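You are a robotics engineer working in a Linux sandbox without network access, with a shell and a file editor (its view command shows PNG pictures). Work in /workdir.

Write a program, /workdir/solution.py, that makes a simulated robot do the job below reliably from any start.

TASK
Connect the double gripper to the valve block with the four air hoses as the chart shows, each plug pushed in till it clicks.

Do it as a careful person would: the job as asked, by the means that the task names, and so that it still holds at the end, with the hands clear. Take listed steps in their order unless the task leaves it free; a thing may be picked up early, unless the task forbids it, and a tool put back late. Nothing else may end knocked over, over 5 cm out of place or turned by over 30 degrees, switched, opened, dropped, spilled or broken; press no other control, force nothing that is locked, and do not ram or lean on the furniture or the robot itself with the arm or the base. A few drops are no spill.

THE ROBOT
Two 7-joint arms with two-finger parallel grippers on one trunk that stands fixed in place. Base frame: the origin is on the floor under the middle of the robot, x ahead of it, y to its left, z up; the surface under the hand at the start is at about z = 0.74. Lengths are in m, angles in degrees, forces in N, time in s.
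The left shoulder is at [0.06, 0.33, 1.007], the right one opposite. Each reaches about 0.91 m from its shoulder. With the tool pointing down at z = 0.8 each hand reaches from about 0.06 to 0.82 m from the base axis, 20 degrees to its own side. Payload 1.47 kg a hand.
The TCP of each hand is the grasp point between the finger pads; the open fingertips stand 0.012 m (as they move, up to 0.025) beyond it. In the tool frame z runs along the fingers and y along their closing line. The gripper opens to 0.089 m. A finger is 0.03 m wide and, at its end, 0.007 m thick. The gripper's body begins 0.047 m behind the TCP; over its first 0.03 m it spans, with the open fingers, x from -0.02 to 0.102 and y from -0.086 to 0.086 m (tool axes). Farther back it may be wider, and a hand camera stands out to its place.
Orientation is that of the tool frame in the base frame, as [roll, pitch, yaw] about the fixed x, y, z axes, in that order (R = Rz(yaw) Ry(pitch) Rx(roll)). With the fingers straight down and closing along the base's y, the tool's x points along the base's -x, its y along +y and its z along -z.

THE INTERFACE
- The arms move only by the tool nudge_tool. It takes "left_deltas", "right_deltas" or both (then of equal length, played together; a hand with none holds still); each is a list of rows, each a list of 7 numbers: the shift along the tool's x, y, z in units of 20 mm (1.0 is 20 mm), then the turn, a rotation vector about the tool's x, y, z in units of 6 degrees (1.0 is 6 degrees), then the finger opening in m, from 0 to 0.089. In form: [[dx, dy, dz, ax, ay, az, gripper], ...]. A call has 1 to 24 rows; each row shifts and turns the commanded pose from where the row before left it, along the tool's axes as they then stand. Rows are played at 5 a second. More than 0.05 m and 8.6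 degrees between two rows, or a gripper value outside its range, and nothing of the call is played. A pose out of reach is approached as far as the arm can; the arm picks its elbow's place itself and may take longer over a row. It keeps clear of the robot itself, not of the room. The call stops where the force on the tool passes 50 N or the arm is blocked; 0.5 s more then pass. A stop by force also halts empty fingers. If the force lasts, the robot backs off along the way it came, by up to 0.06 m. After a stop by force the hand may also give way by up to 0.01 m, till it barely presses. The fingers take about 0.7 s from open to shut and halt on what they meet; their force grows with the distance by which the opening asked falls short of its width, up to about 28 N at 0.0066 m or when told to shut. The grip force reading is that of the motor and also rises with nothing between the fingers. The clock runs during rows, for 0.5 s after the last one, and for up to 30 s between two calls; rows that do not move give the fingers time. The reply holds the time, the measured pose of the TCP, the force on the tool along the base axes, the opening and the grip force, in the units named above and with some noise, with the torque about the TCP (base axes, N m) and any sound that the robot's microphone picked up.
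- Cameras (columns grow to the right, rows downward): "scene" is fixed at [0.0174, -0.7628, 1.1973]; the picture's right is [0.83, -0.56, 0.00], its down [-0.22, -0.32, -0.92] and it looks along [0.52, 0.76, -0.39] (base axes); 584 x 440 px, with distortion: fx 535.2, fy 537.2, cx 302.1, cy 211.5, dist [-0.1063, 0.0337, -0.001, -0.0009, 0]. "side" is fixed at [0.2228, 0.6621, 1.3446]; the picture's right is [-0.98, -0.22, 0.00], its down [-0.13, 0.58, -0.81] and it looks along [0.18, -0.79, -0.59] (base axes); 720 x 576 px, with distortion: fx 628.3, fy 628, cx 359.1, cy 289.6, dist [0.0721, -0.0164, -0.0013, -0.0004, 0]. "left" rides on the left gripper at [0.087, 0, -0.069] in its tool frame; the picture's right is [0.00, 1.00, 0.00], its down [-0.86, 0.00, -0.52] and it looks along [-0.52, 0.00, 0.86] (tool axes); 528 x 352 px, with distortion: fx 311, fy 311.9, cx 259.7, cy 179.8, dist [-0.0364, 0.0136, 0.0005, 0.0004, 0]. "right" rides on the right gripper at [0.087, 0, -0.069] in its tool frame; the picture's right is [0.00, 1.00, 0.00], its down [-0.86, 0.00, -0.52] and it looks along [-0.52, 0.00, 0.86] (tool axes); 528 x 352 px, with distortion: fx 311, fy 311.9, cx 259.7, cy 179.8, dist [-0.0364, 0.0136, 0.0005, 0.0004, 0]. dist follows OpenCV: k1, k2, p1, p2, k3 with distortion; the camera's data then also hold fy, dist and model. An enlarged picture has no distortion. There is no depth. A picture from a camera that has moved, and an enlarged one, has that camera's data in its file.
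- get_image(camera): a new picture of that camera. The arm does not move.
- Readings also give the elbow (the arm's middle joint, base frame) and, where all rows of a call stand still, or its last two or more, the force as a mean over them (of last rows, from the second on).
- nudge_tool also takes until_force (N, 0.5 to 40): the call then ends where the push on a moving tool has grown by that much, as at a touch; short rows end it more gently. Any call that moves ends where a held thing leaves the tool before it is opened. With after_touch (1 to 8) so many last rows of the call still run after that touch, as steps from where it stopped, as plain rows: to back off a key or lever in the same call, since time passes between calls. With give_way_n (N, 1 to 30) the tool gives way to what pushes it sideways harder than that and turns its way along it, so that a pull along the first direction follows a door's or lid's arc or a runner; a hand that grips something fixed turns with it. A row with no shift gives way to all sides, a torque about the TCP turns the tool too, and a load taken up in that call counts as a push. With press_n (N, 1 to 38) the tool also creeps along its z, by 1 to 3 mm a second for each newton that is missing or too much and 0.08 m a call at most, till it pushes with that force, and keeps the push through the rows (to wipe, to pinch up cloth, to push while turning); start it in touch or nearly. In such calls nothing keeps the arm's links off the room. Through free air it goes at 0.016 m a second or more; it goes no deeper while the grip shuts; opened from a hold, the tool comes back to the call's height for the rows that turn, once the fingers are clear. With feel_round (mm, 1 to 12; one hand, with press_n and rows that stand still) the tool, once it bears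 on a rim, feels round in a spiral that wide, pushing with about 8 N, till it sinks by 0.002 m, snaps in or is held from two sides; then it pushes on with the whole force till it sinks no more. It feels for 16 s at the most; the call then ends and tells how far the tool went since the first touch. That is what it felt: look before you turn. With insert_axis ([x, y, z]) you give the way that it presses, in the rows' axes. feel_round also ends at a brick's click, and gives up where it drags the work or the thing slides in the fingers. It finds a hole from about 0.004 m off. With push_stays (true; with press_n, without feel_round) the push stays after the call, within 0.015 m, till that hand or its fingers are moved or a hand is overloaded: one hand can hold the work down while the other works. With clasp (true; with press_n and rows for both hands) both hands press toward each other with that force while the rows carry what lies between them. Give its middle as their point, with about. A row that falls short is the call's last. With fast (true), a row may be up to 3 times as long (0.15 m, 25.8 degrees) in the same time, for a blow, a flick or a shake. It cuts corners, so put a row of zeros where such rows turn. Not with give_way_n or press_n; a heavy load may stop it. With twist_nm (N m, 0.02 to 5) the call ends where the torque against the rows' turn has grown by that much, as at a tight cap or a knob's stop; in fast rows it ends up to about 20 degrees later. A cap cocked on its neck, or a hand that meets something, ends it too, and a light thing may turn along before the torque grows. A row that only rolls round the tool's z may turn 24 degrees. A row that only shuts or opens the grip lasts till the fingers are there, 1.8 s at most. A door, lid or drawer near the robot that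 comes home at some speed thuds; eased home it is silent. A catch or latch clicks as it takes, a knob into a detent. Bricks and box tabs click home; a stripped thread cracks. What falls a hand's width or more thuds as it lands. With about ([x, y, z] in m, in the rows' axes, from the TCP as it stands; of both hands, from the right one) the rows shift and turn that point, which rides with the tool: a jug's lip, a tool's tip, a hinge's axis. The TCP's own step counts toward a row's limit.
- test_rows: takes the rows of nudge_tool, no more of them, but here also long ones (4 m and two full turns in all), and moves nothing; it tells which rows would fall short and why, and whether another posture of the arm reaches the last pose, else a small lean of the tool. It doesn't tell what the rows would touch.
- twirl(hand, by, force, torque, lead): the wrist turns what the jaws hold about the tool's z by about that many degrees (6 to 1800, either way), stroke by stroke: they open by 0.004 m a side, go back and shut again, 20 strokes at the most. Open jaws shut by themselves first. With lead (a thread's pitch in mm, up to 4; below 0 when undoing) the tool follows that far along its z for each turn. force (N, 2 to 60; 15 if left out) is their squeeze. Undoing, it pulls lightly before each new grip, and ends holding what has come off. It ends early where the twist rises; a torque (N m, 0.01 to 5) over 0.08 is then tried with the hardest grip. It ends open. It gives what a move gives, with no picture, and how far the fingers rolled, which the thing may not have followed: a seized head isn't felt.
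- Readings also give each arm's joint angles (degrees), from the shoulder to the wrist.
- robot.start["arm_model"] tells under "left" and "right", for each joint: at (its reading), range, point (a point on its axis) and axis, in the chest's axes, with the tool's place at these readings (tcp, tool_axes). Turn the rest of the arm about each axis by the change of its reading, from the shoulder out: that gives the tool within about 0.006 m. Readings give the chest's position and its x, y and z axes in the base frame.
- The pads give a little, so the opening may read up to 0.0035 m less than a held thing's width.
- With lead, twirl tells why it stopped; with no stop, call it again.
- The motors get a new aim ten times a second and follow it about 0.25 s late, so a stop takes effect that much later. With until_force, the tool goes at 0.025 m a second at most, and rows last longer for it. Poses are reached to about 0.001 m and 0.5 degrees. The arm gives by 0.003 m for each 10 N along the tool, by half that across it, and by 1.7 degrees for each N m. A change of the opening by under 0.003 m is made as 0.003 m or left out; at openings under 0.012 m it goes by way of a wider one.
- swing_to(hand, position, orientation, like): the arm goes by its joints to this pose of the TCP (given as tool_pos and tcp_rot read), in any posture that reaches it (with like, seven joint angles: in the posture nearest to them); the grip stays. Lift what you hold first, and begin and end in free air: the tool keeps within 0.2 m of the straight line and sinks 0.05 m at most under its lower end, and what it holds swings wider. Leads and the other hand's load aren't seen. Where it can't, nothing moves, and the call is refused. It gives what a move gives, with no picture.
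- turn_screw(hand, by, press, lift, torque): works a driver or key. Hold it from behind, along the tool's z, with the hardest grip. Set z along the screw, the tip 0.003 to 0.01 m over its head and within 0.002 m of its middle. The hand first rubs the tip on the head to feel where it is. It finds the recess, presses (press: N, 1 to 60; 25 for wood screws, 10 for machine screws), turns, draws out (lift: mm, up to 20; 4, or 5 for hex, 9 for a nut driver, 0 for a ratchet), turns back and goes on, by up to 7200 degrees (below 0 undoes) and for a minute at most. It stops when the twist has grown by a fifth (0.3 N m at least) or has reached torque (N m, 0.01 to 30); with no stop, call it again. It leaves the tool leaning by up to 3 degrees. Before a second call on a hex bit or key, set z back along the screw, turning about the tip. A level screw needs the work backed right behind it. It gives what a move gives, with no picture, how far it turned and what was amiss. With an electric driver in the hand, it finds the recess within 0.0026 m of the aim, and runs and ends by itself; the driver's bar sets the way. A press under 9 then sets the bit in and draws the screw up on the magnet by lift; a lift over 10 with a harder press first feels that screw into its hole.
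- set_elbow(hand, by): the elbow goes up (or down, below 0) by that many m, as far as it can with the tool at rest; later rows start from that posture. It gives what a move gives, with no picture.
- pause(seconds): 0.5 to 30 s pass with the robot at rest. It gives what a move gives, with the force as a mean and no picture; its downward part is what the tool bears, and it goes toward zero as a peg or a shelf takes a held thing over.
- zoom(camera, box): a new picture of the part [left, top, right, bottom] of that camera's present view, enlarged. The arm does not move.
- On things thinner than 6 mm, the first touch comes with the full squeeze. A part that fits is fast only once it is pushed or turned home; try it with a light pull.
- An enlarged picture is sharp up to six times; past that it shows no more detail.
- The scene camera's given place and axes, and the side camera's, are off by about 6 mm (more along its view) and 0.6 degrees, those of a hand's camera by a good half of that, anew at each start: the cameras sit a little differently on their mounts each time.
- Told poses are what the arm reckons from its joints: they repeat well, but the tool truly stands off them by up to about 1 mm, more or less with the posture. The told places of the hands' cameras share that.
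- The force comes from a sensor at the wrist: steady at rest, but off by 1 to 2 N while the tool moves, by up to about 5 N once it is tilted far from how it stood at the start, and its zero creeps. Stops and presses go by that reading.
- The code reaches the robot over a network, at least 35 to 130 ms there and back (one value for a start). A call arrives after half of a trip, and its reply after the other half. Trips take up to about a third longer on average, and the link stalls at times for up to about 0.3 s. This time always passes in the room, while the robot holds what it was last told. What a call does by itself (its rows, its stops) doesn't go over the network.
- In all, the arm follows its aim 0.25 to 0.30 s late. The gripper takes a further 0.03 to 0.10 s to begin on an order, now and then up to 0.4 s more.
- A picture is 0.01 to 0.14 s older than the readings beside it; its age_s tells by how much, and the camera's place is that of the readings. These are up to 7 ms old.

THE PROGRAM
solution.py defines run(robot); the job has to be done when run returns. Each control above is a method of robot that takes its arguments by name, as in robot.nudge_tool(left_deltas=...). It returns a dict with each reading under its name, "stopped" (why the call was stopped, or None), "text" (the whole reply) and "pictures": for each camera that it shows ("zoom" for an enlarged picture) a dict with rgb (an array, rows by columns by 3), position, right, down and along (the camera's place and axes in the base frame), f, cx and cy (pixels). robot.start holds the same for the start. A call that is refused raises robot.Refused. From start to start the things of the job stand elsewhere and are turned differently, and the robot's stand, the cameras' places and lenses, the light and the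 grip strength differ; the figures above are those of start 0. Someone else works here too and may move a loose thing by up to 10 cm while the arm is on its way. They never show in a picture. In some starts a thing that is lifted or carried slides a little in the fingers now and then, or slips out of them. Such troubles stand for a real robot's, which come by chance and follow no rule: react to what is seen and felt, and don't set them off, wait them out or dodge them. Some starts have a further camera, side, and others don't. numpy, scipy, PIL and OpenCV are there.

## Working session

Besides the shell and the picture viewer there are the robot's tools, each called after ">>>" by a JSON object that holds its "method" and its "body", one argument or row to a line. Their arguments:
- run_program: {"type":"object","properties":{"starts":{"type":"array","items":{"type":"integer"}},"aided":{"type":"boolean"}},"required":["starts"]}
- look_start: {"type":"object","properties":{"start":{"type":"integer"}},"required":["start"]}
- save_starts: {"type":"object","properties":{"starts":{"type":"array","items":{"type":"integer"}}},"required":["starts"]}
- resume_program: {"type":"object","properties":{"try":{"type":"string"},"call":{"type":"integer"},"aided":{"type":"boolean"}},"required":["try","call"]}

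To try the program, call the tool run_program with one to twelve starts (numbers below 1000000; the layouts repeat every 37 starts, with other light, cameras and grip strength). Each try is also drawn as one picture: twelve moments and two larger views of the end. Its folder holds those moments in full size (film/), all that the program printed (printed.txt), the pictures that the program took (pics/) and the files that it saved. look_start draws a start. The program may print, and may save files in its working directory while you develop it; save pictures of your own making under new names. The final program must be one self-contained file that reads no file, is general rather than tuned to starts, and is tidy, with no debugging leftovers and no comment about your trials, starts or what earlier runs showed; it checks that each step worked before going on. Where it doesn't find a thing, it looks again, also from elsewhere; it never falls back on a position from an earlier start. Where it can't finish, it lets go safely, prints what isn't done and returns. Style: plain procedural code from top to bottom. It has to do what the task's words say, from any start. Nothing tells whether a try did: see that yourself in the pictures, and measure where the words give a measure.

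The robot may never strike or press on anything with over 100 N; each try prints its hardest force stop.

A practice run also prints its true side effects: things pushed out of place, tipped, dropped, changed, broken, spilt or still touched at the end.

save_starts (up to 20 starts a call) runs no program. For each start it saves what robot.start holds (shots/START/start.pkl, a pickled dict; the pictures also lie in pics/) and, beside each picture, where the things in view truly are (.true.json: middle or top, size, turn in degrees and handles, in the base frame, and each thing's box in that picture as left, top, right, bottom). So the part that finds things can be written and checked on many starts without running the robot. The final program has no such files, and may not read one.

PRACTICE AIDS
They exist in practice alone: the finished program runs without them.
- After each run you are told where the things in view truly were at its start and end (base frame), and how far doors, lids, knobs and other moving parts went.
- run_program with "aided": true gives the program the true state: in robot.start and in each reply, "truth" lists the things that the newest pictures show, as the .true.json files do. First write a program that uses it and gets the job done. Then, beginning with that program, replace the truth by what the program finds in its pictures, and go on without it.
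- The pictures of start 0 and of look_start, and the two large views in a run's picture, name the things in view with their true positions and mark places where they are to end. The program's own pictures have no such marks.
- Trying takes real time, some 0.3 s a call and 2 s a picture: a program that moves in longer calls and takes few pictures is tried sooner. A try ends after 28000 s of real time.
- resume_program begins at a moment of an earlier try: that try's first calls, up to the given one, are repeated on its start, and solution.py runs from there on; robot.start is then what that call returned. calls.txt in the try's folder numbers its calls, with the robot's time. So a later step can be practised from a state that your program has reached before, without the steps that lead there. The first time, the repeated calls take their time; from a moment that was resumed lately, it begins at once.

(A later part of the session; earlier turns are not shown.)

```bash
cd /workdir; cat dev/p8_job.py dev/dbg.py dev/sum.py; ls runs | tail -30
```

```text
# ---------------------------------------------------------------- finding the ports, the chart and the plugs

def find_blocks(robot, world):
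    """Look over the table until two rows of ports are seen."""
    for x, y, tilt in ((0.40, -0.03, 8), (0.48, -0.12, 12), (0.34, 0.06, 15), (0.52, 0.06, 0)):
        for hand in HANDS:
            swing_home(robot, world, hand, np.r_[x, y + SIDE[hand] * 0.17, 1.05, 0, tilt, 0])
        rows = [row for hand in HANDS for row in find_port_rows(look(robot, world, hand))]
        rows = [block for score, block in sorted(rows, key=lambda row: -row[0]) if score > 0.045]
        apart = [block for block in rows if np.linalg.norm(block[:2] - rows[0][:2]) > 0.17]
        if apart:
            world["blocks"] = dict(zip(HANDS, sorted([rows[0], apart[0]], key=lambda block: -block[1])))
            return True
    return False


def measure_block(robot, world, hand):
    """Measure this hand's block and camera against each other. Gives the port labels, or None if the rings disagree."""
    block, mount, views = world["blocks"][hand], np.zeros(6), []
    for distance, yaw, tilt in ((0.3, 0, 15), (0.21, 0, 38), (0.22, 45, 8), (0.19, 0, 0)):
        go_alone(robot, world, hand, aimed(block[:3], distance, block[3] + SIDE[hand] * yaw, tilt))
        views.append(look(robot, world, hand))
        if len(views) == 1:
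            block = find_port_rows(views[0], block)[0][1]
        mount, block, agreeing = fit_block(views, mount, block)
        if len(views) == 2:
            label_view = look(robot, world, hand, block[:3] + 0.01 * UP, 0.06)
    labels = port_labels(mounted(label_view, mount), block)
    # Seen with the tool upright, as when plugging in, what is left of the camera's error cancels out.
    _, block, upright = fit_block(views[-1:], mount, block, mount_known=True)
    log('block', hand, block, mount * 1000, agreeing, upright)
    if agreeing < 11 or upright < 3:
        return None
    world["blocks"][hand], world["mount"][hand] = block, mount
    return labels


def read_chart(robot, world, labels):
    """Look at the chart behind the blocks until its writing matches the labels of the ports."""
    for hand, aside, distance in (("right", -0.03, 0.42), ("right", -0.13, 0.45), ("left", 0.08, 0.45), ("left", 0, 0.5)):
        go_alone(robot, world, hand, aimed(bench_middle(world) + [0.25, aside, 0.15], distance, 0, 25))
        rows = chart_rows(look(robot, world, hand))
        world["plan"] = rows and match_chart(rows, labels)
        log('chart', world["plan"])
        if world["plan"]:
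            return True
    return False


def learn_bench(robot, world):
    for _ in range(3):
        if find_blocks(robot, world):
            labels = {hand: measure_block(robot, world, hand) for hand in HANDS}
            if all(labels.values()) and read_chart(robot, world, labels):
                return True
    return False


def inspect(robot, world, hand):
    """Look closely at this hand's block. Strikes out plugs that are not home, and gives those that stick in a port."""
    block, sticking = world["blocks"][hand], []
    inward = heading(block[3])
    if not go_alone(robot, world, hand, aimed(block[:3], 0.2, block[3], 0)):
        return sticking
    cam = look(robot, world, hand, block[:3] - 0.015 * inward, 0.055)
    dump('inspect', cam, world, hand=hand)
    flat = grid(np.linspace(-0.014, 0.008, 12), np.linspace(-0.006, 0.006, 7)).reshape(-1, 2)
    for colour, mask in colour_masks(cam).items():
        home = seat(world, colour, hand)
        poses = home - np.outer(np.arange(0.0, 0.0141, 0.001), np.r_[inward, 0, 0])
        shown = sample(mask, project(cam, placed(poses, np.c_[flat, np.zeros(len(flat))]))).mean(1)
        pose, match = fit_plug(cam, poses[np.argmax(shown)], np.array([0.004, 0.001, 0, 0, 0]), 600)
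        if shown.max() > 0.2 or (colour, hand) in world["done"]: log('inspect', colour, hand, 'by colour %d short %.1f match %.2f shown %.2f' % (np.argmax(shown), (home[:3] - pose[:3]) @ inward * 1000, match, shown.max()), (colour, hand) in world["done"])
        if shown.max() < 0.3 or (home[:3] - pose[:3]) @ inward > 0.0022:
            world["done"].discard((colour, hand))
        if shown.max() > 0.5 and (colour, hand) not in world["done"]:
            sticking.append(in_port(colour, hand, pose))
    return sticking


def survey(robot, world, attempt):
    """Look at the whole table, from other places with each attempt, and give the plugs that lie loose on it."""
    middle = bench_middle(world)
    back, aside, tilt = ((0.19, 0.19, -10), (0.12, 0.3, -5), (0.27, 0.27, -10), (0.25, 0.15, 5))[attempt % 4]
    for hand in sorted(HANDS, key=lambda hand: tool_pose(world, hand)[2]):
        swing_home(robot, world, hand, np.r_[middle[0] - back, middle[1] + SIDE[hand] * aside, 1.1, 0, tilt, 0])
    set_jaws(robot, world, {hand: JAW_WIDE for hand in HANDS})
    found, plugs = [], []
    for hand in HANDS:
        cam = world["views"][hand] = table_view(look(robot, world, hand))
        dump('over_' + hand, cam, world)
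        found += find_plugs(cam, world["blocks"], middle + [-0.135, 0.03, 0], (0.21, 0.46))
    found.sort(key=lambda plug: 0.2 * count_near(world["mirages"], plug["pose"]) - plug["likeness"])
    for colour in COLOURS:
        sides = [side for side in HANDS if (colour, side) not in world["done"]]
        taken, ends = [seat(world, colour, side) for side in HANDS if side not in sides], []
        for plug in found:
            pixels = project(plug["view"], [pose[:3] for pose in [plug["pose"], *taken]])
            if plug["colour"] == colour and len(taken) < 2 and all(np.linalg.norm(pixels[1:] - pixels[0], axis=1) > 10):
                taken.append(plug["pose"])
                ends.append(plug)
        if len(ends) == 1 and len(sides) == 2:
            sides = ["left" if heading(ends[0]["pose"][3])[1] > 0 else "right"]
        for plug, side in zip(sorted(ends, key=lambda plug: -plug["pose"][1]), sides):
            plugs.append(dict(plug, side=side, far=next((pose for pose in taken if pose is not plug["pose"]), None)))
    return plugs


# ---------------------------------------------------------------- handling a plug

def holding(world, hand):
    return 0.0125 < world["reading"][hand + "_opening"] < 0.0172


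def let_go(robot, world, hand, jaw=JAW_CLEAR):
    """Open the fingers a little and draw them out upward."""
    set_jaws(robot, world, {hand: jaw})
    pose = tool_pose(world, hand)
    clear = np.r_[pose[:3] - 0.025 * axes_of(pose)[:, 2], pose[3:]]
    move(robot, world, {hand: [clear, np.r_[clear[:2], max(HOVER_Z, clear[2]), clear[3:]]]}, step=0.03)


def hover_over(robot, world, plug):
    """Find a plug again from right above it and choose the grasp anew. True if the hand can take it from here."""
    hand, pose = plug["grasp"]["hand"], plug["pose"]
    world["jaw"][hand] = JAW_CLEAR
    hover = np.r_[off_shoulder(hand, pose[:3] - 0.02 * heading(pose[3])), HOVER_Z, wrist_yaw(hand, pose[3]), 0, 0]
    if not go_alone(robot, world, hand, hover):
        return False
    cam = table_view(look(robot, world, hand, pose[:3], 0.06))
    dump('hover', cam, world, guess=pose)
    seen = [item for item in find_plugs(cam, world["blocks"], pose, (0.035, 0.035)) if item["colour"] == plug["colour"]]
    if seen:
        pose = max(seen, key=lambda item: item["likeness"])["pose"]
    pose, match = fit_plug(cam, pose, np.array([0.005, 0.005, 0, 15, 0]))
    grasp = best_grasp(world, dict(plug, pose=pose, view=cam))
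    log('hover', [round(float(i["likeness"]), 2) for i in seen], pose, round(match, 2), grasp and {k: v if k == 'hand' else round(float(v), 4) for k, v in grasp.items()})
    if match < (0.3 if seen else 0.42):
        world["mirages"].append(plug["pose"])
        return False
    if not grasp or grasp["hand"] != hand:
        return False
    plug.update(pose=pose, grasp=grasp)
    return True


def take(robot, world, plug):
    """Measure a plug from close by, grip it and lift it off the table or draw it from its port. True if it is held."""
    grasp, pose = plug["grasp"], plug["pose"]
    hand, goal = grasp["hand"], grasp_pose(pose, grasp)
    world["jaw"][hand] = grasp["jaw"]
    near = np.r_[goal[:3] - NEAR * axes_of(goal)[:, 2], goal[3:]]
    if (go_alone(robot, world, hand, np.r_[near[:2], HOVER_Z, near[3:]])
            and move(robot, world, {hand: [near]}, step=0.03, rest=2)):
        cam = look(robot, world, hand, pose[:3], 0.04)
        dump('near', cam, world, guess=pose)
        pose, match = fit_plug(cam, pose + [0, 0, 0.003, 0, 0], np.array([0.008, 0.008, 0.006, 12, 22]), 9000)
        log('near', pose, round(match, 2))
        if pose[2] < LYING_Z + 0.003 and abs(pose[4]) < 6:
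            pose, match = fit_plug(cam, np.r_[pose[:2], LYING_Z, pose[3], 0], np.array([0.004, 0.004, 0, 4, 0]))
        goal = grasp_pose(pose, grasp)
        if match > 0.34 and abs(goal[3] - near[3]) < 20:
            move(robot, world, {hand: [np.r_[goal[:3] - 0.018 * axes_of(goal)[:, 2], goal[3:]]]}, step=0.01)
            move(robot, world, {hand: [goal]}, step=0.004, until_force=10)
            log('down', tool_pose(world, hand) - goal, world["reading"][hand + "_wrist_force"], world["reading"]["stopped"])
            if np.linalg.norm(tool_pose(world, hand)[:3] - goal[:3]) < 0.008:
                set_jaws(robot, world, {hand: 0.0})
            log('grip', world["reading"][hand + "_opening"], world["reading"][hand + "_grip_force"])
            back = -heading(goal[3])
            way = back if plug.get("in_port") else -axes_of(goal)[:, 2] + max(0.0, goal[4]) / 24 * back
            if holding(world, hand):
                move(robot, world, {hand: [goal + np.r_[0.03 * way, 0, 0, 0]]}, step=0.006)
                if holding(world, hand):
                    return True
    let_go(robot, world, hand, grasp["jaw"])
    return False


def carry(robot, world, hand, goal):
    """Rise away from the blocks, giving the hose slack, and go over a pose. True if the plug is still held."""
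    pose = tool_pose(world, hand)
    high = np.r_[off_shoulder(hand, pose[:3] - 0.03 * heading(pose[3])), CARRY_Z, pose[3], 0, 0]
    high[0] = min(high[0], bench_middle(world)[0] - 0.06)
    moved = move(robot, world, {hand: [high, np.r_[goal[:2], CARRY_Z, goal[3:]]]}, step=0.025)
    log('carry', moved, world["reading"]["stopped"], world["reading"][hand + "_opening"], world["reading"][hand + "_wrist_force"], world["heard"], np.round(world["reading"][hand + "_joint angles"]))
    return moved and holding(world, hand)


def held_plug(robot, world, hand):
    """Where the plug is in the room, or None if it is not seen between the fingers."""
    pose = tool_pose(world, hand)
    cam = look(robot, world, hand, pose[:3] + axes_of(pose) @ [-0.014, 0, 0.018], 0.03)
    guess = np.r_[pose[:3] + axes_of(pose) @ [-GRIP_BEHIND, 0, GRIP_ABOVE], pose[3], pose[4]]
    plug, match = fit_plug(cam, guess, np.array([0.012, 0.003, 0.01, 1, 32]), 12000)
    dump('held', cam, world, fit=plug)
    log('held', (plug - guess) * [1000, 1000, 1000, 1, 1], round(match, 2))
    return plug if match > 0.4 else None


def lined_up(world, hand, held, home, rise):
    """The tool's pose with the held plug home, its stem rising a little against the wrist's give; or None."""
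    pose = tool_pose(world, hand)
    tip = (placed(held[None], np.array([[PLUG_TIP, 0, 0]]))[0, 0] - pose[:3]) @ axes_of(pose)
    for spare in (0.0, 2.0, 4.0):
        goal = np.r_[home[:4], pose[4] - held[4] + rise + spare, 0.0]
        goal[:3] += PLUG_TIP * heading(home[3]) - axes_of(goal) @ tip
        gap = block_distance(world["blocks"], goal[:3] + hand_points(2 * PLUG_RADIUS) @ axes_of(goal).T).min()
        log('gap %.1f tilt %.1f' % (gap * 1000, goal[4]), tip * 1000)
        if gap > 0.001 and abs(goal[4]) < 30:
            return goal
    return None


def plug_in(robot, world, hand, plug):
    """Line the held plug up with its port and push until it clicks."""
    home = seat(world, plug["colour"], hand)
    inward = heading(home[3])
    ready = np.r_[home[:3] - 0.047 * inward + GRIP_ABOVE * UP, home[3], 0, 0]
    if not carry(robot, world, hand, ready):
        return False
    for rise, force in ((3.5, 27), (5.0, 30), (2.0, 34), (3.5, 34)):
        if not move(robot, world, {hand: [ready]}, step=0.015, rest=2) or not holding(world, hand):
            return False
        held = held_plug(robot, world, hand)
        goal = None if held is None else lined_up(world, hand, held, home, rise)
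        if goal is None:
            return False
        for before in (0.022, 0.017):
            move(robot, world, {hand: [np.r_[goal[:3] - before * inward, goal[3:]]]}, step=0.004, rest=2)
        log('lined', (tool_pose(world, hand) - goal) * [1000, 1000, 1000, 1, 1, 1], world["reading"][hand + "_wrist_force"], world["reading"][hand + "_opening"])
        if not holding(world, hand):
            return False
        world["heard"].clear()
        note(world, robot.nudge_tool(**{hand + "_deltas": [[0.0] * 7] * 8}, press_n=force, feel_round=5,
                                     insert_axis=[*map(float, inward @ axes_of(goal))]))
        log('pushed', (tool_pose(world, hand) - goal) * [1000, 1000, 1000, 1, 1, 1], world["heard"], world["reading"][hand + "_wrist_force"], [line[-26:] for line in world["reading"]["text"].splitlines() if "first touch" in line], str(world["reading"]["stopped"])[30:75])
        if any("snap" in sound or "click" in sound for sound in world["heard"]):
            world["done"].add((plug["colour"], hand))
            let_go(robot, world, hand)
            return True
        pose = tool_pose(world, hand)
        move(robot, world, {hand: [np.r_[pose[:3] - 0.022 * inward, pose[3:]]]}, step=0.004)
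    return False


def lay_down(robot, world, hand, plug):
    spot = free_spot(world, plug, hand)
    log('lay', spot)
    if world["reading"][hand + "_opening"] > 0.002 and carry(robot, world, hand, spot):
        move(robot, world, {hand: [spot + [0, 0, 0.02, 0, 0, 0]]}, step=0.02)
        move(robot, world, {hand: [spot]}, step=0.004, until_force=3)
    let_go(robot, world, hand)


def pull_clear(robot, world, hand, plug):
    """Draw the hose's far end out of its tight place by pulling this end toward the robot and aside."""
    middle, side = bench_middle(world), SIDE[plug["side"]]
    far = np.r_[middle - [0.05, 0.2 * side, 0], 0, 0] if plug["far"] is None else plug["far"]
    x = max(0.26, middle[0] - 0.36)
    y = far[1] + side * np.sqrt((HOSE_LENGTH + 0.19) ** 2 - (far[0] - x) ** 2)
    y = np.clip(y, SIDE[hand] * 0.2 - 0.42, SIDE[hand] * 0.2 + 0.42)
    yaw = np.degrees(np.arctan2(y - far[1], x - far[0]))
    log('pull', x, y, yaw)
    carry(robot, world, hand, np.r_[x, y, CARRY_Z, wrist_yaw(hand, yaw) or 0.0, 0, 0])
    plug["far"] = far + 0.14 * np.r_[heading(yaw), 0, 0]


# ---------------------------------------------------------------- the job

def connect_hoses(robot, world):
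    """Plug in one end after another, until a close look shows all eight home or nothing more succeeds."""
    setbacks, doubted = 0, []
    for _ in range(45):
        sticking = [plug for hand in doubted for plug in inspect(robot, world, hand)]
        if len(world["done"]) == 8 or setbacks > 13:
            return
        plug = sticking[0] if sticking and setbacks % 3 < 2 else next_plug(world, survey(robot, world, setbacks), setbacks)
        setbacks, doubted = setbacks + 1, HANDS
        if plug is None:
            continue
        log('== take', world["reading"]["time"], plug["colour"], plug["side"], plug["pull"], plug.get("in_port"))
        if not (plug.get("in_port") or hover_over(robot, world, plug)) or not take(robot, world, plug):
            world["misses"].append(plug["pose"])
            continue
        hand, grasp = plug["grasp"]["hand"], plug["grasp"]
        world["done"].discard((plug["colour"], plug["side"]))
        fit_to_push = hand == plug["side"] and grasp["behind"] == GRIP_BEHIND and grasp["tilt"] >= 0
        if plug["pull"]:
            pull_clear(robot, world, hand, plug)
        elif fit_to_push and plug_in(robot, world, hand, plug):
            setbacks, doubted = 0, [hand, other(hand)] if len(world["done"]) == 8 else [hand]
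            continue
        lay_down(robot, world, hand, plug)


def run(robot):
    world = new_world(robot.start)
    try:
        if learn_bench(robot, world):
            connect_hoses(robot, world)
        else:
            print("The ports and the chart could not be made out.")
    except robot.Refused as refusal:
        print("The robot refused a move:", refusal)
    for hand in sorted(HANDS, key=lambda hand: tool_pose(world, hand)[2]):
        if world["jaw"][hand] == 0.0:
            let_go(robot, world, hand)
        swing_home(robot, world, hand, parked(hand))
    missing = [f"the {colour} hose at the {side} block" for colour in COLOURS for side in HANDS
               if (colour, side) not in world["done"]]
    print("Not connected: " + ", ".join(missing) + "." if missing else "All four hoses are connected.")


import pickle
np.set_printoptions(precision=4,suppress=True,linewidth=250)
COUNT=[0]
def dump(name,cam,world,**more):
    r=world['reading'];COUNT[0]+=1
    c={k:v for k,v in cam.items() if k not in('masks','taken')};c['rgb']=cam['rgb'].astype(np.uint8)
    pickle.dump(dict(cam=c,reading={k:v for k,v in r.items() if k not in('pictures','arm_model')},
        mount=dict(world['mount']),blocks=world.get('blocks'),done=set(world['done']),plan=world['plan'],**more),open('%03d_%s.pkl'%(COUNT[0],name),'wb'))
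def log(*a):
    with open('log.txt','a') as f: print(*a,file=f)
np.set_printoptions(precision=4,suppress=True,linewidth=250)

def resumed(robot,pkl):
    d=pickle.load(open(pkl,'rb'))
    start=dict(robot.pause(seconds=0.5));start['pictures']={h:robot.get_image(camera=h)['pictures'][h] for h in HANDS}
    world=new_world(start)
    for k in('mount','blocks','done','plan'): world[k]=d[k]
    return world
import sys,glob,re
for d in [x for a in sys.argv[1:] for x in sorted(glob.glob(f'/workdir/runs/{a}*'))]:
    L=open(d+'/log.txt').read().splitlines();o=[];last=''
    for l in L:
        w=l.split()
        if l.startswith('== take'): o.append(' '+w[3][:3]+w[4][0].upper()+('(pull)' if w[5]=='True' else '')+('(port)' if w[6]=='True' else '')+':');last=w[2]
        elif l.startswith('hover'):
            m=re.search(r"\] ([\d.]+) (None|\{.*)",l);g=eval(m.group(2))
            if l.startswith('hover []'): o.append('unseen,')
            if not g: o.append('nograsp,')
            else: o.append(''.join(k[0]+'%g,'%v for k,v in g.items() if k in('tilt','lean') and v)+('b%g,'%(g['behind']*1000) if g['behind']!=0.011 else '')+('sh,' if g['floor']>0.005 else ''))
        elif l.startswith('grip') and not 0.0125<float(w[1])<0.0172: o.append('grip%.0f,'%(float(w[1])*1000))
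        elif l.startswith('pushed'): o.append('OK' if 'snap' in l else 'nosnap,')
        elif l.startswith('lay'): o.append('lay')
        elif l.startswith('!') and 'as much as was asked' not in l: o.append('!'+('left-tool' if 'left the tool' in l else l[1:40])+',')
        elif l.startswith('held'):
            v=[float(x) for x in re.search(r'\[(.*)\]',l).group(1).split()]
            if abs(v[0])>4.5 or abs(v[2])>4.5 or abs(v[4])>7: o.append('held(%.0f,%.0f,%.0f),'%(v[0],v[2],v[4]))
    print(d.split('/')[-1],''.join(o),'|',last,open(d+'/printed.txt').read().strip()[-90:])
011_start11
012_start0
013_start1
013_start36
013_start5
013_start9
014_start16
015_start16
016_start16
017_start10
017_start12
017_start14
017_start24
017_start27
017_start28
017_start33
017_start8
018_start33
019_start1032
019_start1038
019_start11008
019_start12119
019_start2112
019_start3223
019_start4335
019_start5446
019_start6562
019_start7674
019_start8786
019_start9897
```

>>> {"method": "run_program", "body": {
  "starts": [20001,21112,22223,23335,24446,25559,26670,27781,28892,30004,31115,32227]
}}

```text
start 20001: the program ran to its end; ended at 409 s after 241 calls; force stops 0; side effects: none; picture: runs/020_start20001/film.png
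truly, at the start (base frame, m): blue air hose middle [0.569, 0.169, 0.743]; blue hose plug middle [0.547, 0.419, 0.748], turned -175.0 degrees; blue hose plug middle [0.592, -0.081, 0.748], turned -175.0 degrees; red air hose middle [0.469, -0.018, 0.743]; red hose plug middle [0.411, 0.225, 0.748], turned -173.0 degrees; red hose plug middle [0.515, -0.263, 0.748], turned -170.0 degrees; green air hose middle [0.543, 0.092, 0.743]; green hose plug middle [0.536, 0.343, 0.748], turned -178.0 degrees; green hose plug middle [0.551, -0.159, 0.748], turned -178.0 degrees; black air hose middle [0.446, 0.094, 0.744]; black hose plug middle [0.441, 0.344, 0.748], turned -179.0 degrees; black hose plug middle [0.447, -0.157, 0.748], turned -179.0 degrees
truly, at the end (base frame, m): blue air hose middle [0.524, 0.075, 0.759]; blue hose plug middle [0.631, 0.22, 0.785], turned 90.0 degrees; blue hose plug middle [0.631, -0.08, 0.785], turned -90.0 degrees; red air hose middle [0.51, 0.066, 0.761]; red hose plug middle [0.631, 0.18, 0.785], turned 90.0 degrees; red hose plug middle [0.631, 0.0, 0.785], turned -90.0 degrees; green air hose middle [0.519, 0.024, 0.76]; green hose plug middle [0.631, 0.14, 0.785], turned 90.0 degrees; green hose plug middle [0.631, -0.12, 0.785], turned -90.0 degrees; black air hose middle [0.504, 0.026, 0.761]; black hose plug middle [0.631, 0.1, 0.785], turned 90.0 degrees; black hose plug middle [0.631, -0.04, 0.785], turned -90.0 degrees; steel pulley middle [0.52, 0.585, 0.749], turned -90.0 degrees
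truly, parts that move: brown sample box lid flap turns from 90 (shut) to 0 (open) degrees: 0 at the start, 0 to 0 on the way, 0 at the end; brown sample box lid turns from 90 (shut) to 0 (open) degrees: 0 at the start, 0 to 0 on the way, 0 at the end; brown sample box right lid wing turns from 90 (shut) to 0 (open) degrees: 0 at the start, 0 to 0 on the way, 0 at the end
All four hoses are connected.

start 21112: the program ran to its end; ended at 417 s after 241 calls; force stops 0; side effects: none; picture: runs/020_start21112/film.png
truly, at the start (base frame, m): blue air hose middle [0.376, 0.034, 0.743]; blue hose plug middle [0.415, 0.282, 0.748], turned 171.0 degrees; blue hose plug middle [0.336, -0.214, 0.748], turned 171.0 degrees; red air hose middle [0.292, -0.116, 0.743]; red hose plug middle [0.255, 0.132, 0.748], turned -171.0 degrees; red hose plug middle [0.329, -0.364, 0.748], turned -171.0 degrees; green air hose middle [0.45, 0.002, 0.743]; green hose plug middle [0.479, 0.251, 0.748], turned 174.0 degrees; green hose plug middle [0.395, -0.241, 0.748], turned 156.0 degrees; black air hose middle [0.411, -0.101, 0.743]; black hose plug middle [0.377, 0.148, 0.748], turned -172.0 degrees; black hose plug middle [0.443, -0.349, 0.748], turned -173.0 degrees; hose chart middle [0.728, 0.047, 0.873], turned -88.0 degrees
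truly, at the end (base frame, m): blue air hose middle [0.375, -0.024, 0.761]; blue hose plug middle [0.481, 0.12, 0.785], turned 90.0 degrees; blue hose plug middle [0.481, -0.18, 0.785], turned -90.0 degrees; red air hose middle [0.356, -0.007, 0.761]; red hose plug middle [0.481, 0.08, 0.785], turned 90.0 degrees; red hose plug middle [0.481, -0.1, 0.785], turned -90.0 degrees; green air hose middle [0.372, -0.086, 0.76]; green hose plug middle [0.481, 0.04, 0.785], turned 90.0 degrees; green hose plug middle [0.481, -0.22, 0.785], turned -89.0 degrees; black air hose middle [0.374, -0.098, 0.759]; black hose plug middle [0.481, 0.0, 0.785], turned 90.0 degrees; black hose plug middle [0.481, -0.14, 0.785], turned -90.0 degrees; steel pulley middle [0.37, 0.485, 0.749], turned -90.0 degrees; blue spacer middle [0.46, 0.485, 0.749], turned -90.0 degrees; brown sample box lid flap middle [0.39, 0.575, 0.741], turned to 0.0 degrees (shut 90.0, open 0.0); brown sample box right lid wing middle [0.294, 0.663, 0.741], turned to 0.0 degrees (shut 90.0, open 0.0)
truly, parts that move: brown sample box lid flap turns from 90 (shut) to 0 (open) degrees: 0 at the start, 0 to 0 on the way, 0 at the end; brown sample box right lid wing turns from 90 (shut) to 0 (open) degrees: 0 at the start, 0 to 0 on the way, 0 at the end
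All four hoses are connected.

start 22223: the program ran to its end; ended at 497 s after 287 calls; force stops 0; side effects: none; picture: runs/020_start22223/film.png
truly, at the start (base frame, m): blue air hose middle [0.402, 0.071, 0.744]; blue hose plug middle [0.443, 0.318, 0.748], turned 170.0 degrees; blue hose plug middle [0.358, -0.175, 0.748], turned 172.0 degrees; red air hose middle [0.283, -0.141, 0.743]; red hose plug middle [0.251, 0.108, 0.748], turned -173.0 degrees; red hose plug middle [0.315, -0.39, 0.748], turned -173.0 degrees; green air hose middle [0.393, 0.003, 0.743]; green hose plug middle [0.412, 0.252, 0.748], turned 172.0 degrees; green hose plug middle [0.379, -0.247, 0.748], turned 176.0 degrees; black air hose middle [0.32, -0.03, 0.743]; black hose plug middle [0.316, 0.221, 0.748], turned -179.0 degrees; black hose plug middle [0.324, -0.28, 0.748], turned -179.0 degrees; hose chart middle [0.723, 0.061, 0.873], turned -82.0 degrees
truly, at the end (base frame, m): blue air hose middle [0.373, -0.029, 0.76]; blue hose plug middle [0.481, 0.12, 0.785], turned 90.0 degrees; blue hose plug middle [0.481, -0.18, 0.785], turned -90.0 degrees; red air hose middle [0.366, -0.035, 0.761]; red hose plug middle [0.481, 0.08, 0.785], turned 90.0 degrees; red hose plug middle [0.481, -0.1, 0.785], turned -90.0 degrees; green air hose middle [0.365, -0.083, 0.76]; green hose plug middle [0.481, 0.04, 0.785], turned 90.0 degrees; green hose plug middle [0.481, -0.22, 0.785], turned -90.0 degrees; black air hose middle [0.355, -0.06, 0.762]; black hose plug middle [0.481, 0.0, 0.785], turned 90.0 degrees; black hose plug middle [0.481, -0.14, 0.785], turned -90.0 degrees; steel pulley middle [0.37, 0.485, 0.749], turned -90.0 degrees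; blue spacer middle [0.46, 0.485, 0.749], turned -90.0 degrees; brown sample box lid flap middle [0.39, 0.575, 0.741], turned to 0.0 degrees (shut 90.0, open 0.0); brown sample box right lid wing middle [0.294, 0.663, 0.741], turned to 0.0 degrees (shut 90.0, open 0.0)
truly, parts that move: brown sample box lid flap turns from 90 (shut) to 0 (open) degrees: 0 at the start, 0 to 0 on the way, 0 at the end; brown sample box right lid wing turns from 90 (shut) to 0 (open) degrees: 0 at the start, 0 to 0 on the way, 0 at the end
All four hoses are connected.

start 23335: the program ran to its end; ended at 1541 s after 861 calls; force stops 0; side effects: none; picture: runs/020_start23335/film.png
truly, at the start (base frame, m): blue air hose middle [0.527, -0.135, 0.744]; blue hose plug middle [0.483, 0.11, 0.748], turned -164.0 degrees; blue hose plug middle [0.546, -0.385, 0.748], turned -174.0 degrees; red air hose middle [0.308, -0.178, 0.743]; red hose plug middle [0.283, 0.072, 0.748], turned -174.0 degrees; red hose plug middle [0.333, -0.428, 0.748], turned -174.0 degrees; green air hose middle [0.505, 0.025, 0.743]; green hose plug middle [0.566, 0.268, 0.748], turned 166.0 degrees; green hose plug middle [0.44, -0.217, 0.748], turned 165.0 degrees; black air hose middle [0.38, -0.205, 0.743]; black hose plug middle [0.365, 0.046, 0.748], turned -177.0 degrees; black hose plug middle [0.395, -0.455, 0.748], turned -177.0 degrees
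truly, at the end (base frame, m): blue air hose middle [0.426, -0.089, 0.76]; blue hose plug middle [0.531, 0.07, 0.785], turned 90.0 degrees; blue hose plug middle [0.531, -0.23, 0.785], turned -90.0 degrees; red air hose middle [0.308, -0.178, 0.743]; red hose plug middle [0.283, 0.072, 0.748], turned -174.0 degrees; red hose plug middle [0.333, -0.428, 0.748], turned -174.0 degrees; green air hose middle [0.416, -0.14, 0.759]; green hose plug middle [0.531, -0.01, 0.785], turned 89.0 degrees; green hose plug middle [0.531, -0.27, 0.785], turned -90.0 degrees; black air hose middle [0.4, -0.212, 0.753]; black hose plug middle [0.531, -0.05, 0.785], turned 90.0 degrees; black hose plug middle [0.395, -0.451, 0.748], turned -176.0 degrees; steel pulley middle [0.42, 0.435, 0.749], turned -90.0 degrees; brown sample box lid flap middle [0.44, 0.525, 0.741], turned to 0.0 degrees (shut 90.0, open 0.0); brown sample box right lid wing middle [0.344, 0.613, 0.741], turned to 0.0 degrees (shut 90.0, open 0.0); blue spacer middle [0.51, 0.435, 0.749], turned -90.0 degrees
truly, parts that move: brown sample box lid flap turns from 90 (shut) to 0 (open) degrees: 0 at the start, 0 to 0 on the way, 0 at the end; brown sample box right lid wing turns from 90 (shut) to 0 (open) degrees: 0 at the start, 0 to 0 on the way, 0 at the end
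Not connected: the red hose at the left block, the red hose at the right block, the green hose at the left block, the black hose at the left block, the black hose at the right block.

start 24446: the program ran to its end; ended at 413 s after 241 calls; force stops 0; side effects: none; picture: runs/020_start24446/film.png
truly, at the start (base frame, m): blue air hose middle [0.471, 0.027, 0.743]; blue hose plug middle [0.522, 0.271, 0.748], turned 169.0 degrees; blue hose plug middle [0.424, -0.216, 0.748], turned -178.0 degrees; red air hose middle [0.294, -0.15, 0.743]; red hose plug middle [0.271, 0.1, 0.748], turned -175.0 degrees; red hose plug middle [0.318, -0.4, 0.748], turned -175.0 degrees; green air hose middle [0.472, -0.043, 0.744]; green hose plug middle [0.44, 0.197, 0.748], turned 167.0 degrees; green hose plug middle [0.491, -0.284, 0.748], turned 167.0 degrees; black air hose middle [0.357, -0.179, 0.743]; black hose plug middle [0.355, 0.072, 0.748], turned -180.0 degrees; black hose plug middle [0.358, -0.43, 0.748], turned -180.0 degrees
truly, at the end (base frame, m): blue air hose middle [0.423, -0.079, 0.76]; blue hose plug middle [0.531, 0.07, 0.785], turned 90.0 degrees; blue hose plug middle [0.531, -0.23, 0.785], turned -90.0 degrees; red air hose middle [0.406, -0.058, 0.762]; red hose plug middle [0.531, 0.03, 0.785], turned 90.0 degrees; red hose plug middle [0.531, -0.15, 0.785], turned -90.0 degrees; green air hose middle [0.48, -0.139, 0.782]; green hose plug middle [0.531, -0.01, 0.785], turned 90.0 degrees; green hose plug middle [0.53, -0.27, 0.785], turned -90.0 degrees; black air hose middle [0.405, -0.131, 0.76]; black hose plug middle [0.531, -0.05, 0.785], turned 90.0 degrees; black hose plug middle [0.531, -0.19, 0.785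], turned -90.0 degrees; steel pulley middle [0.42, 0.435, 0.749], turned -90.0 degrees; brown sample box lid flap middle [0.44, 0.525, 0.741], turned to 0.0 degrees (shut 90.0, open 0.0); blue spacer middle [0.51, 0.435, 0.749], turned -90.0 degrees
truly, parts that move: brown sample box lid flap turns from 90 (shut) to 0 (open) degrees: 0 at the start, 0 to 0 on the way, 0 at the end; brown sample box lid turns from 90 (shut) to 0 (open) degrees: 0 at the start, 0 to 0 on the way, 0 at the end
All four hoses are connected.

start 25559: the program ran to its end; ended at 412 s after 241 calls; force stops 0; side effects: none; picture: runs/020_start25559/film.png
truly, at the start (base frame, m): blue air hose middle [0.48, -0.078, 0.743]; blue hose plug middle [0.425, 0.165, 0.748], turned -175.0 degrees; blue hose plug middle [0.543, -0.32, 0.748], turned -165.0 degrees; red air hose middle [0.378, -0.212, 0.743]; red hose plug middle [0.368, 0.039, 0.748], turned -178.0 degrees; red hose plug middle [0.388, -0.463, 0.748], turned -178.0 degrees; green air hose middle [0.535, -0.156, 0.743]; green hose plug middle [0.55, 0.095, 0.748], turned 177.0 degrees; green hose plug middle [0.521, -0.406, 0.748], turned 177.0 degrees; black air hose middle [0.461, -0.135, 0.744]; black hose plug middle [0.504, 0.111, 0.748], turned 175.0 degrees; black hose plug middle [0.435, -0.383, 0.748], turned 179.0 degrees; steel pulley middle [0.47, 0.385, 0.749], turned -90.0 degrees; blue spacer middle [0.56, 0.385, 0.749], turned -90.0 degrees
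truly, at the end (base frame, m): blue air hose middle [0.476, -0.128, 0.758]; blue hose plug middle [0.581, 0.02, 0.785], turned 90.0 degrees; blue hose plug middle [0.581, -0.28, 0.785], turned -91.0 degrees; red air hose middle [0.461, -0.134, 0.761]; red hose plug middle [0.581, -0.02, 0.785], turned 90.0 degrees; red hose plug middle [0.581, -0.2, 0.785], turned -90.0 degrees; green air hose middle [0.477, -0.163, 0.76]; green hose plug middle [0.581, -0.06, 0.785], turned 90.0 degrees; green hose plug middle [0.581, -0.32, 0.785], turned -90.0 degrees; black air hose middle [0.46, -0.15, 0.761]; black hose plug middle [0.581, -0.1, 0.785], turned 91.0 degrees; black hose plug middle [0.581, -0.24, 0.785], turned -90.0 degrees; steel pulley middle [0.47, 0.385, 0.749], turned -90.0 degrees; brown sample box lid flap middle [0.49, 0.475, 0.741], turned to 0.0 degrees (shut 90.0, open 0.0); blue spacer middle [0.56, 0.385, 0.749], turned -90.0 degrees
truly, parts that move: brown sample box lid flap turns from 90 (shut) to 0 (open) degrees: 0 at the start, 0 to 0 on the way, 0 at the end
All four hoses are connected.

start 26670: the program ran to its end; ended at 398 s after 241 calls; force stops 0; side effects: none; picture: runs/020_start26670/film.png
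truly, at the start (base frame, m): blue air hose middle [0.345, 0.112, 0.743]; blue hose plug middle [0.323, 0.362, 0.748], turned -175.0 degrees; blue hose plug middle [0.368, -0.138, 0.748], turned -175.0 degrees; red air hose middle [0.229, 0.054, 0.743]; red hose plug middle [0.248, 0.305, 0.748], turned 176.0 degrees; red hose plug middle [0.21, -0.196, 0.748], turned 176.0 degrees; green air hose middle [0.451, -0.06, 0.743]; green hose plug middle [0.401, 0.183, 0.748], turned -180.0 degrees; green hose plug middle [0.495, -0.304, 0.748], turned -175.0 degrees; black air hose middle [0.437, 0.102, 0.744]; black hose plug middle [0.445, 0.353, 0.748], turned 179.0 degrees; black hose plug middle [0.433, -0.149, 0.748], turned -178.0 degrees
truly, at the end (base frame, m): blue air hose middle [0.373, 0.02, 0.76]; blue hose plug middle [0.481, 0.17, 0.785], turned 90.0 degrees; blue hose plug middle [0.481, -0.13, 0.785], turned -90.0 degrees; red air hose middle [0.356, 0.036, 0.761]; red hose plug middle [0.481, 0.13, 0.785], turned 90.0 degrees; red hose plug middle [0.481, -0.05, 0.785], turned -90.0 degrees; green air hose middle [0.368, -0.046, 0.759]; green hose plug middle [0.481, 0.09, 0.785], turned 90.0 degrees; green hose plug middle [0.481, -0.17, 0.785], turned -90.0 degrees; black air hose middle [0.366, 0.018, 0.761]; black hose plug middle [0.481, 0.05, 0.785], turned 90.0 degrees; black hose plug middle [0.481, -0.09, 0.785], turned -90.0 degrees; steel pulley middle [0.37, 0.535, 0.749], turned -90.0 degrees; blue spacer middle [0.46, 0.535, 0.749], turned -90.0 degrees; brown sample box lid flap middle [0.39, 0.625, 0.741], turned to 0.0 degrees (shut 90.0, open 0.0); brown sample box lid middle [0.39, 0.715, 0.741], turned to 0.0 degrees (shut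 90.0, open 0.0)
truly, parts that move: brown sample box lid flap turns from 90 (shut) to 0 (open) degrees: 0 at the start, 0 to 0 on the way, 0 at the end; brown sample box lid turns from 90 (shut) to 0 (open) degrees: 0 at the start, 0 to 0 on the way, 0 at the end; brown sample box left lid wing turns from 90 (shut) to 0 (open) degrees: 0 at the start, 0 to 0 on the way, 0 at the end
All four hoses are connected.

start 27781: the program ran to its end; ended at 447 s after 241 calls; force stops 0; side effects: none; picture: runs/020_start27781/film.png
truly, at the start (base frame, m): blue air hose middle [0.378, 0.055, 0.743]; blue hose plug middle [0.364, 0.305, 0.748], turned -177.0 degrees; blue hose plug middle [0.393, -0.196, 0.748], turned -177.0 degrees; red air hose middle [0.272, 0.005, 0.743]; red hose plug middle [0.262, 0.256, 0.748], turned -178.0 degrees; red hose plug middle [0.281, -0.245, 0.748], turned -178.0 degrees; green air hose middle [0.455, 0.019, 0.743]; green hose plug middle [0.471, 0.27, 0.748], turned 176.0 degrees; green hose plug middle [0.439, -0.231, 0.748], turned 176.0 degrees; black air hose middle [0.357, -0.103, 0.743]; black hose plug middle [0.345, 0.148, 0.748], turned -177.0 degrees; black hose plug middle [0.37, -0.353, 0.748], turned -177.0 degrees
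truly, at the end (base frame, m): blue air hose middle [0.422, -0.032, 0.762]; blue hose plug middle [0.531, 0.12, 0.785], turned 90.0 degrees; blue hose plug middle [0.531, -0.18, 0.785], turned -90.0 degrees; red air hose middle [0.412, -0.036, 0.761]; red hose plug middle [0.531, 0.08, 0.785], turned 90.0 degrees; red hose plug middle [0.531, -0.1, 0.785], turned -90.0 degrees; green air hose middle [0.418, -0.079, 0.76]; green hose plug middle [0.531, 0.04, 0.785], turned 90.0 degrees; green hose plug middle [0.531, -0.22, 0.785], turned -90.0 degrees; black air hose middle [0.404, -0.068, 0.761]; black hose plug middle [0.531, 0.0, 0.785], turned 90.0 degrees; black hose plug middle [0.531, -0.14, 0.785], turned -90.0 degrees; steel pulley middle [0.42, 0.485, 0.749], turned -90.0 degrees; brown sample box lid flap middle [0.44, 0.575, 0.741], turned to 0.0 degrees (shut 90.0, open 0.0); blue spacer middle [0.51, 0.485, 0.749], turned -90.0 degrees; brown sample box right lid wing middle [0.344, 0.663, 0.741], turned to 0.0 degrees (shut 90.0, open 0.0)
truly, parts that move: brown sample box lid flap turns from 90 (shut) to 0 (open) degrees: 0 at the start, 0 to 0 on the way, 0 at the end; brown sample box right lid wing turns from 90 (shut) to 0 (open) degrees: 0 at the start, 0 to 0 on the way, 0 at the end
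All four hoses are connected.

start 28892: the program ran to its end; ended at 599 s after 356 calls; force stops 0; side effects: none; picture: runs/020_start28892/film.png
truly, at the start (base frame, m): blue air hose middle [0.436, -0.127, 0.743]; blue hose plug middle [0.4, 0.12, 0.748], turned -163.0 degrees; blue hose plug middle [0.449, -0.377, 0.748], turned -178.0 degrees; red air hose middle [0.371, -0.158, 0.743]; red hose plug middle [0.338, 0.091, 0.748], turned -173.0 degrees; red hose plug middle [0.404, -0.407, 0.748], turned -173.0 degrees; green air hose middle [0.441, 0.078, 0.743]; green hose plug middle [0.4, 0.325, 0.748], turned -171.0 degrees; green hose plug middle [0.481, -0.17, 0.748], turned -171.0 degrees; black air hose middle [0.323, -0.038, 0.743]; black hose plug middle [0.269, 0.207, 0.748], turned -167.0 degrees; black hose plug middle [0.371, -0.284, 0.748], turned -172.0 degrees; steel pulley middle [0.42, 0.485, 0.749], turned -90.0 degrees; blue spacer middle [0.51, 0.485, 0.749], turned -90.0 degrees
truly, at the end (base frame, m): blue air hose middle [0.424, -0.032, 0.76]; blue hose plug middle [0.531, 0.12, 0.785], turned 90.0 degrees; blue hose plug middle [0.531, -0.18, 0.785], turned -90.0 degrees; red air hose middle [0.417, -0.043, 0.762]; red hose plug middle [0.531, 0.08, 0.785], turned 90.0 degrees; red hose plug middle [0.531, -0.1, 0.785], turned -90.0 degrees; green air hose middle [0.416, -0.084, 0.76]; green hose plug middle [0.531, 0.04, 0.785], turned 90.0 degrees; green hose plug middle [0.531, -0.22, 0.785], turned -90.0 degrees; black air hose middle [0.403, -0.064, 0.761]; black hose plug middle [0.531, 0.0, 0.785], turned 90.0 degrees; black hose plug middle [0.531, -0.139, 0.785], turned -92.0 degrees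; steel pulley middle [0.42, 0.485, 0.749], turned -90.0 degrees; brown sample box lid flap middle [0.44, 0.575, 0.741], turned to 0.0 degrees (shut 90.0, open 0.0); blue spacer middle [0.51, 0.485, 0.749], turned -90.0 degrees; brown sample box right lid wing middle [0.344, 0.663, 0.741], turned to 0.0 degrees (shut 90.0, open 0.0)
truly, parts that move: brown sample box lid flap turns from 90 (shut) to 0 (open) degrees: 0 at the start, 0 to 0 on the way, 0 at the end; brown sample box right lid wing turns from 90 (shut) to 0 (open) degrees: 0 at the start, 0 to 0 on the way, 0 at the end
All four hoses are connected.

start 30004: the program ran to its end; ended at 431 s after 241 calls; force stops 0; side effects: none; picture: runs/020_start30004/film.png
truly, at the start (base frame, m): blue air hose middle [0.551, 0.049, 0.743]; blue hose plug middle [0.549, 0.3, 0.748], turned -180.0 degrees; blue hose plug middle [0.553, -0.202, 0.748], turned -179.0 degrees; red air hose middle [0.36, -0.059, 0.744]; red hose plug middle [0.411, 0.184, 0.748], turned 156.0 degrees; red hose plug middle [0.343, -0.309, 0.748], turned 177.0 degrees; green air hose middle [0.515, -0.029, 0.743]; green hose plug middle [0.53, 0.222, 0.748], turned 177.0 degrees; green hose plug middle [0.5, -0.279, 0.748], turned 177.0 degrees; black air hose middle [0.376, 0.108, 0.743]; black hose plug middle [0.339, 0.356, 0.748], turned -172.0 degrees; black hose plug middle [0.412, -0.141, 0.748], turned -172.0 degrees
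truly, at the end (base frame, m): blue air hose middle [0.475, 0.023, 0.759]; blue hose plug middle [0.581, 0.17, 0.785], turned 90.0 degrees; blue hose plug middle [0.581, -0.13, 0.785], turned -90.0 degrees; red air hose middle [0.456, 0.037, 0.761]; red hose plug middle [0.581, 0.13, 0.785], turned 90.0 degrees; red hose plug middle [0.581, -0.05, 0.785], turned -90.0 degrees; green air hose middle [0.466, -0.033, 0.76]; green hose plug middle [0.581, 0.09, 0.785], turned 90.0 degrees; green hose plug middle [0.581, -0.17, 0.785], turned -90.0 degrees; black air hose middle [0.454, -0.024, 0.761]; black hose plug middle [0.581, 0.05, 0.785], turned 90.0 degrees; black hose plug middle [0.581, -0.09, 0.785], turned -90.0 degrees; steel pulley middle [0.47, 0.535, 0.749], turned -90.0 degrees; brown sample box lid flap middle [0.49, 0.625, 0.741], turned to 0.0 degrees (shut 90.0, open 0.0); blue spacer middle [0.56, 0.535, 0.749], turned -90.0 degrees; brown sample box right lid wing middle [0.394, 0.713, 0.741], turned to 0.0 degrees (shut 90.0, open 0.0)
truly, parts that move: brown sample box lid flap turns from 90 (shut) to 0 (open) degrees: 0 at the start, 0 to 0 on the way, 0 at the end; brown sample box right lid wing turns from 90 (shut) to 0 (open) degrees: 0 at the start, 0 to 0 on the way, 0 at the end
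All four hoses are connected.

start 31115: the program ran to its end; ended at 413 s after 241 calls; force stops 0; side effects: none; picture: runs/020_start31115/film.png
truly, at the start (base frame, m): blue air hose middle [0.282, 0.016, 0.743]; blue hose plug middle [0.223, 0.26, 0.748], turned -166.0 degrees; blue hose plug middle [0.34, -0.227, 0.748], turned -172.0 degrees; red air hose middle [0.367, -0.165, 0.743]; red hose plug middle [0.377, 0.086, 0.748], turned 178.0 degrees; red hose plug middle [0.356, -0.416, 0.748], turned 178.0 degrees; green air hose middle [0.423, 0.042, 0.743]; green hose plug middle [0.411, 0.292, 0.748], turned -177.0 degrees; green hose plug middle [0.435, -0.209, 0.748], turned -177.0 degrees; black air hose middle [0.315, -0.067, 0.744]; black hose plug middle [0.315, 0.183, 0.748], turned 179.0 degrees; black hose plug middle [0.3, -0.316, 0.748], turned 179.0 degrees
truly, at the end (base frame, m): blue air hose middle [0.373, -0.034, 0.761]; blue hose plug middle [0.481, 0.12, 0.785], turned 90.0 degrees; blue hose plug middle [0.481, -0.18, 0.785], turned -90.0 degrees; red air hose middle [0.367, -0.046, 0.762]; red hose plug middle [0.481, 0.08, 0.785], turned 90.0 degrees; red hose plug middle [0.481, -0.1, 0.785], turned -90.0 degrees; green air hose middle [0.373, -0.073, 0.758]; green hose plug middle [0.481, 0.04, 0.785], turned 90.0 degrees; green hose plug middle [0.481, -0.22, 0.785], turned -90.0 degrees; black air hose middle [0.365, -0.068, 0.761]; black hose plug middle [0.481, 0.0, 0.785], turned 90.0 degrees; black hose plug middle [0.481, -0.14, 0.785], turned -89.0 degrees; steel pulley middle [0.37, 0.485, 0.749], turned -90.0 degrees; blue spacer middle [0.46, 0.485, 0.749], turned -90.0 degrees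; brown sample box lid flap middle [0.39, 0.575, 0.741], turned to 0.0 degrees (shut 90.0, open 0.0); brown sample box right lid wing middle [0.294, 0.663, 0.741], turned to 0.0 degrees (shut 90.0, open 0.0)
truly, parts that move: brown sample box lid flap turns from 90 (shut) to 0 (open) degrees: 0 at the start, 0 to 0 on the way, 0 at the end; brown sample box right lid wing turns from 90 (shut) to 0 (open) degrees: 0 at the start, 0 to 0 on the way, 0 at the end; brown sample box lid turns from 90 (shut) to 0 (open) degrees: 0 at the start, 0 to 0 on the way, 0 at the end
All four hoses are connected.

start 32227: the program ran to its end; ended at 432 s after 241 calls; force stops 0; side effects: none; picture: runs/020_start32227/film.png
truly, at the start (base frame, m): blue air hose middle [0.406, -0.114, 0.743]; blue hose plug middle [0.399, 0.137, 0.748], turned -178.0 degrees; blue hose plug middle [0.413, -0.365, 0.748], turned -178.0 degrees; red air hose middle [0.294, -0.028, 0.743]; red hose plug middle [0.277, 0.223, 0.748], turned -176.0 degrees; red hose plug middle [0.312, -0.278, 0.748], turned -176.0 degrees; green air hose middle [0.504, -0.051, 0.743]; green hose plug middle [0.5, 0.2, 0.748], turned -179.0 degrees; green hose plug middle [0.509, -0.302, 0.748], turned -179.0 degrees; black air hose middle [0.366, 0.006, 0.743]; black hose plug middle [0.363, 0.257, 0.748], turned -179.0 degrees; black hose plug middle [0.369, -0.245, 0.748], turned -179.0 degrees; steel pulley middle [0.42, 0.485, 0.749], turned -90.0 degrees; blue spacer middle [0.51, 0.485, 0.749], turned -90.0 degrees
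truly, at the end (base frame, m): blue air hose middle [0.424, -0.033, 0.759]; blue hose plug middle [0.531, 0.12, 0.785], turned 90.0 degrees; blue hose plug middle [0.531, -0.18, 0.785], turned -90.0 degrees; red air hose middle [0.406, -0.014, 0.762]; red hose plug middle [0.531, 0.08, 0.785], turned 90.0 degrees; red hose plug middle [0.531, -0.1, 0.785], turned -90.0 degrees; green air hose middle [0.417, -0.082, 0.758]; green hose plug middle [0.531, 0.04, 0.785], turned 90.0 degrees; green hose plug middle [0.531, -0.22, 0.785], turned -90.0 degrees; black air hose middle [0.404, -0.067, 0.761]; black hose plug middle [0.531, 0.0, 0.785], turned 90.0 degrees; black hose plug middle [0.531, -0.14, 0.785], turned -90.0 degrees; steel pulley middle [0.42, 0.485, 0.749], turned -90.0 degrees; brown sample box lid flap middle [0.44, 0.575, 0.741], turned to 0.0 degrees (shut 90.0, open 0.0); blue spacer middle [0.51, 0.485, 0.749], turned -90.0 degrees; brown sample box right lid wing middle [0.345, 0.662, 0.741], turned to 0.0 degrees (shut 90.0, open 0.0)
truly, parts that move: brown sample box lid flap turns from 90 (shut) to 0 (open) degrees: 0 at the start, 0 to 0 on the way, 0 at the end; brown sample box right lid wing turns from 90 (shut) to 0 (open) degrees: 0 at the start, 0 to 0 on the way, 0 at the end
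All four hoses are connected.
```

```bash
cd /workdir; python3 -c "print([s%37 for s in [20001, 21112, 22223, 23335, 24446, 25559, 26670, 27781, 28892, 30004, 31115, 32227]])"
```

```text
[21, 22, 23, 25, 26, 29, 30, 31, 32, 34, 35, 0]
```

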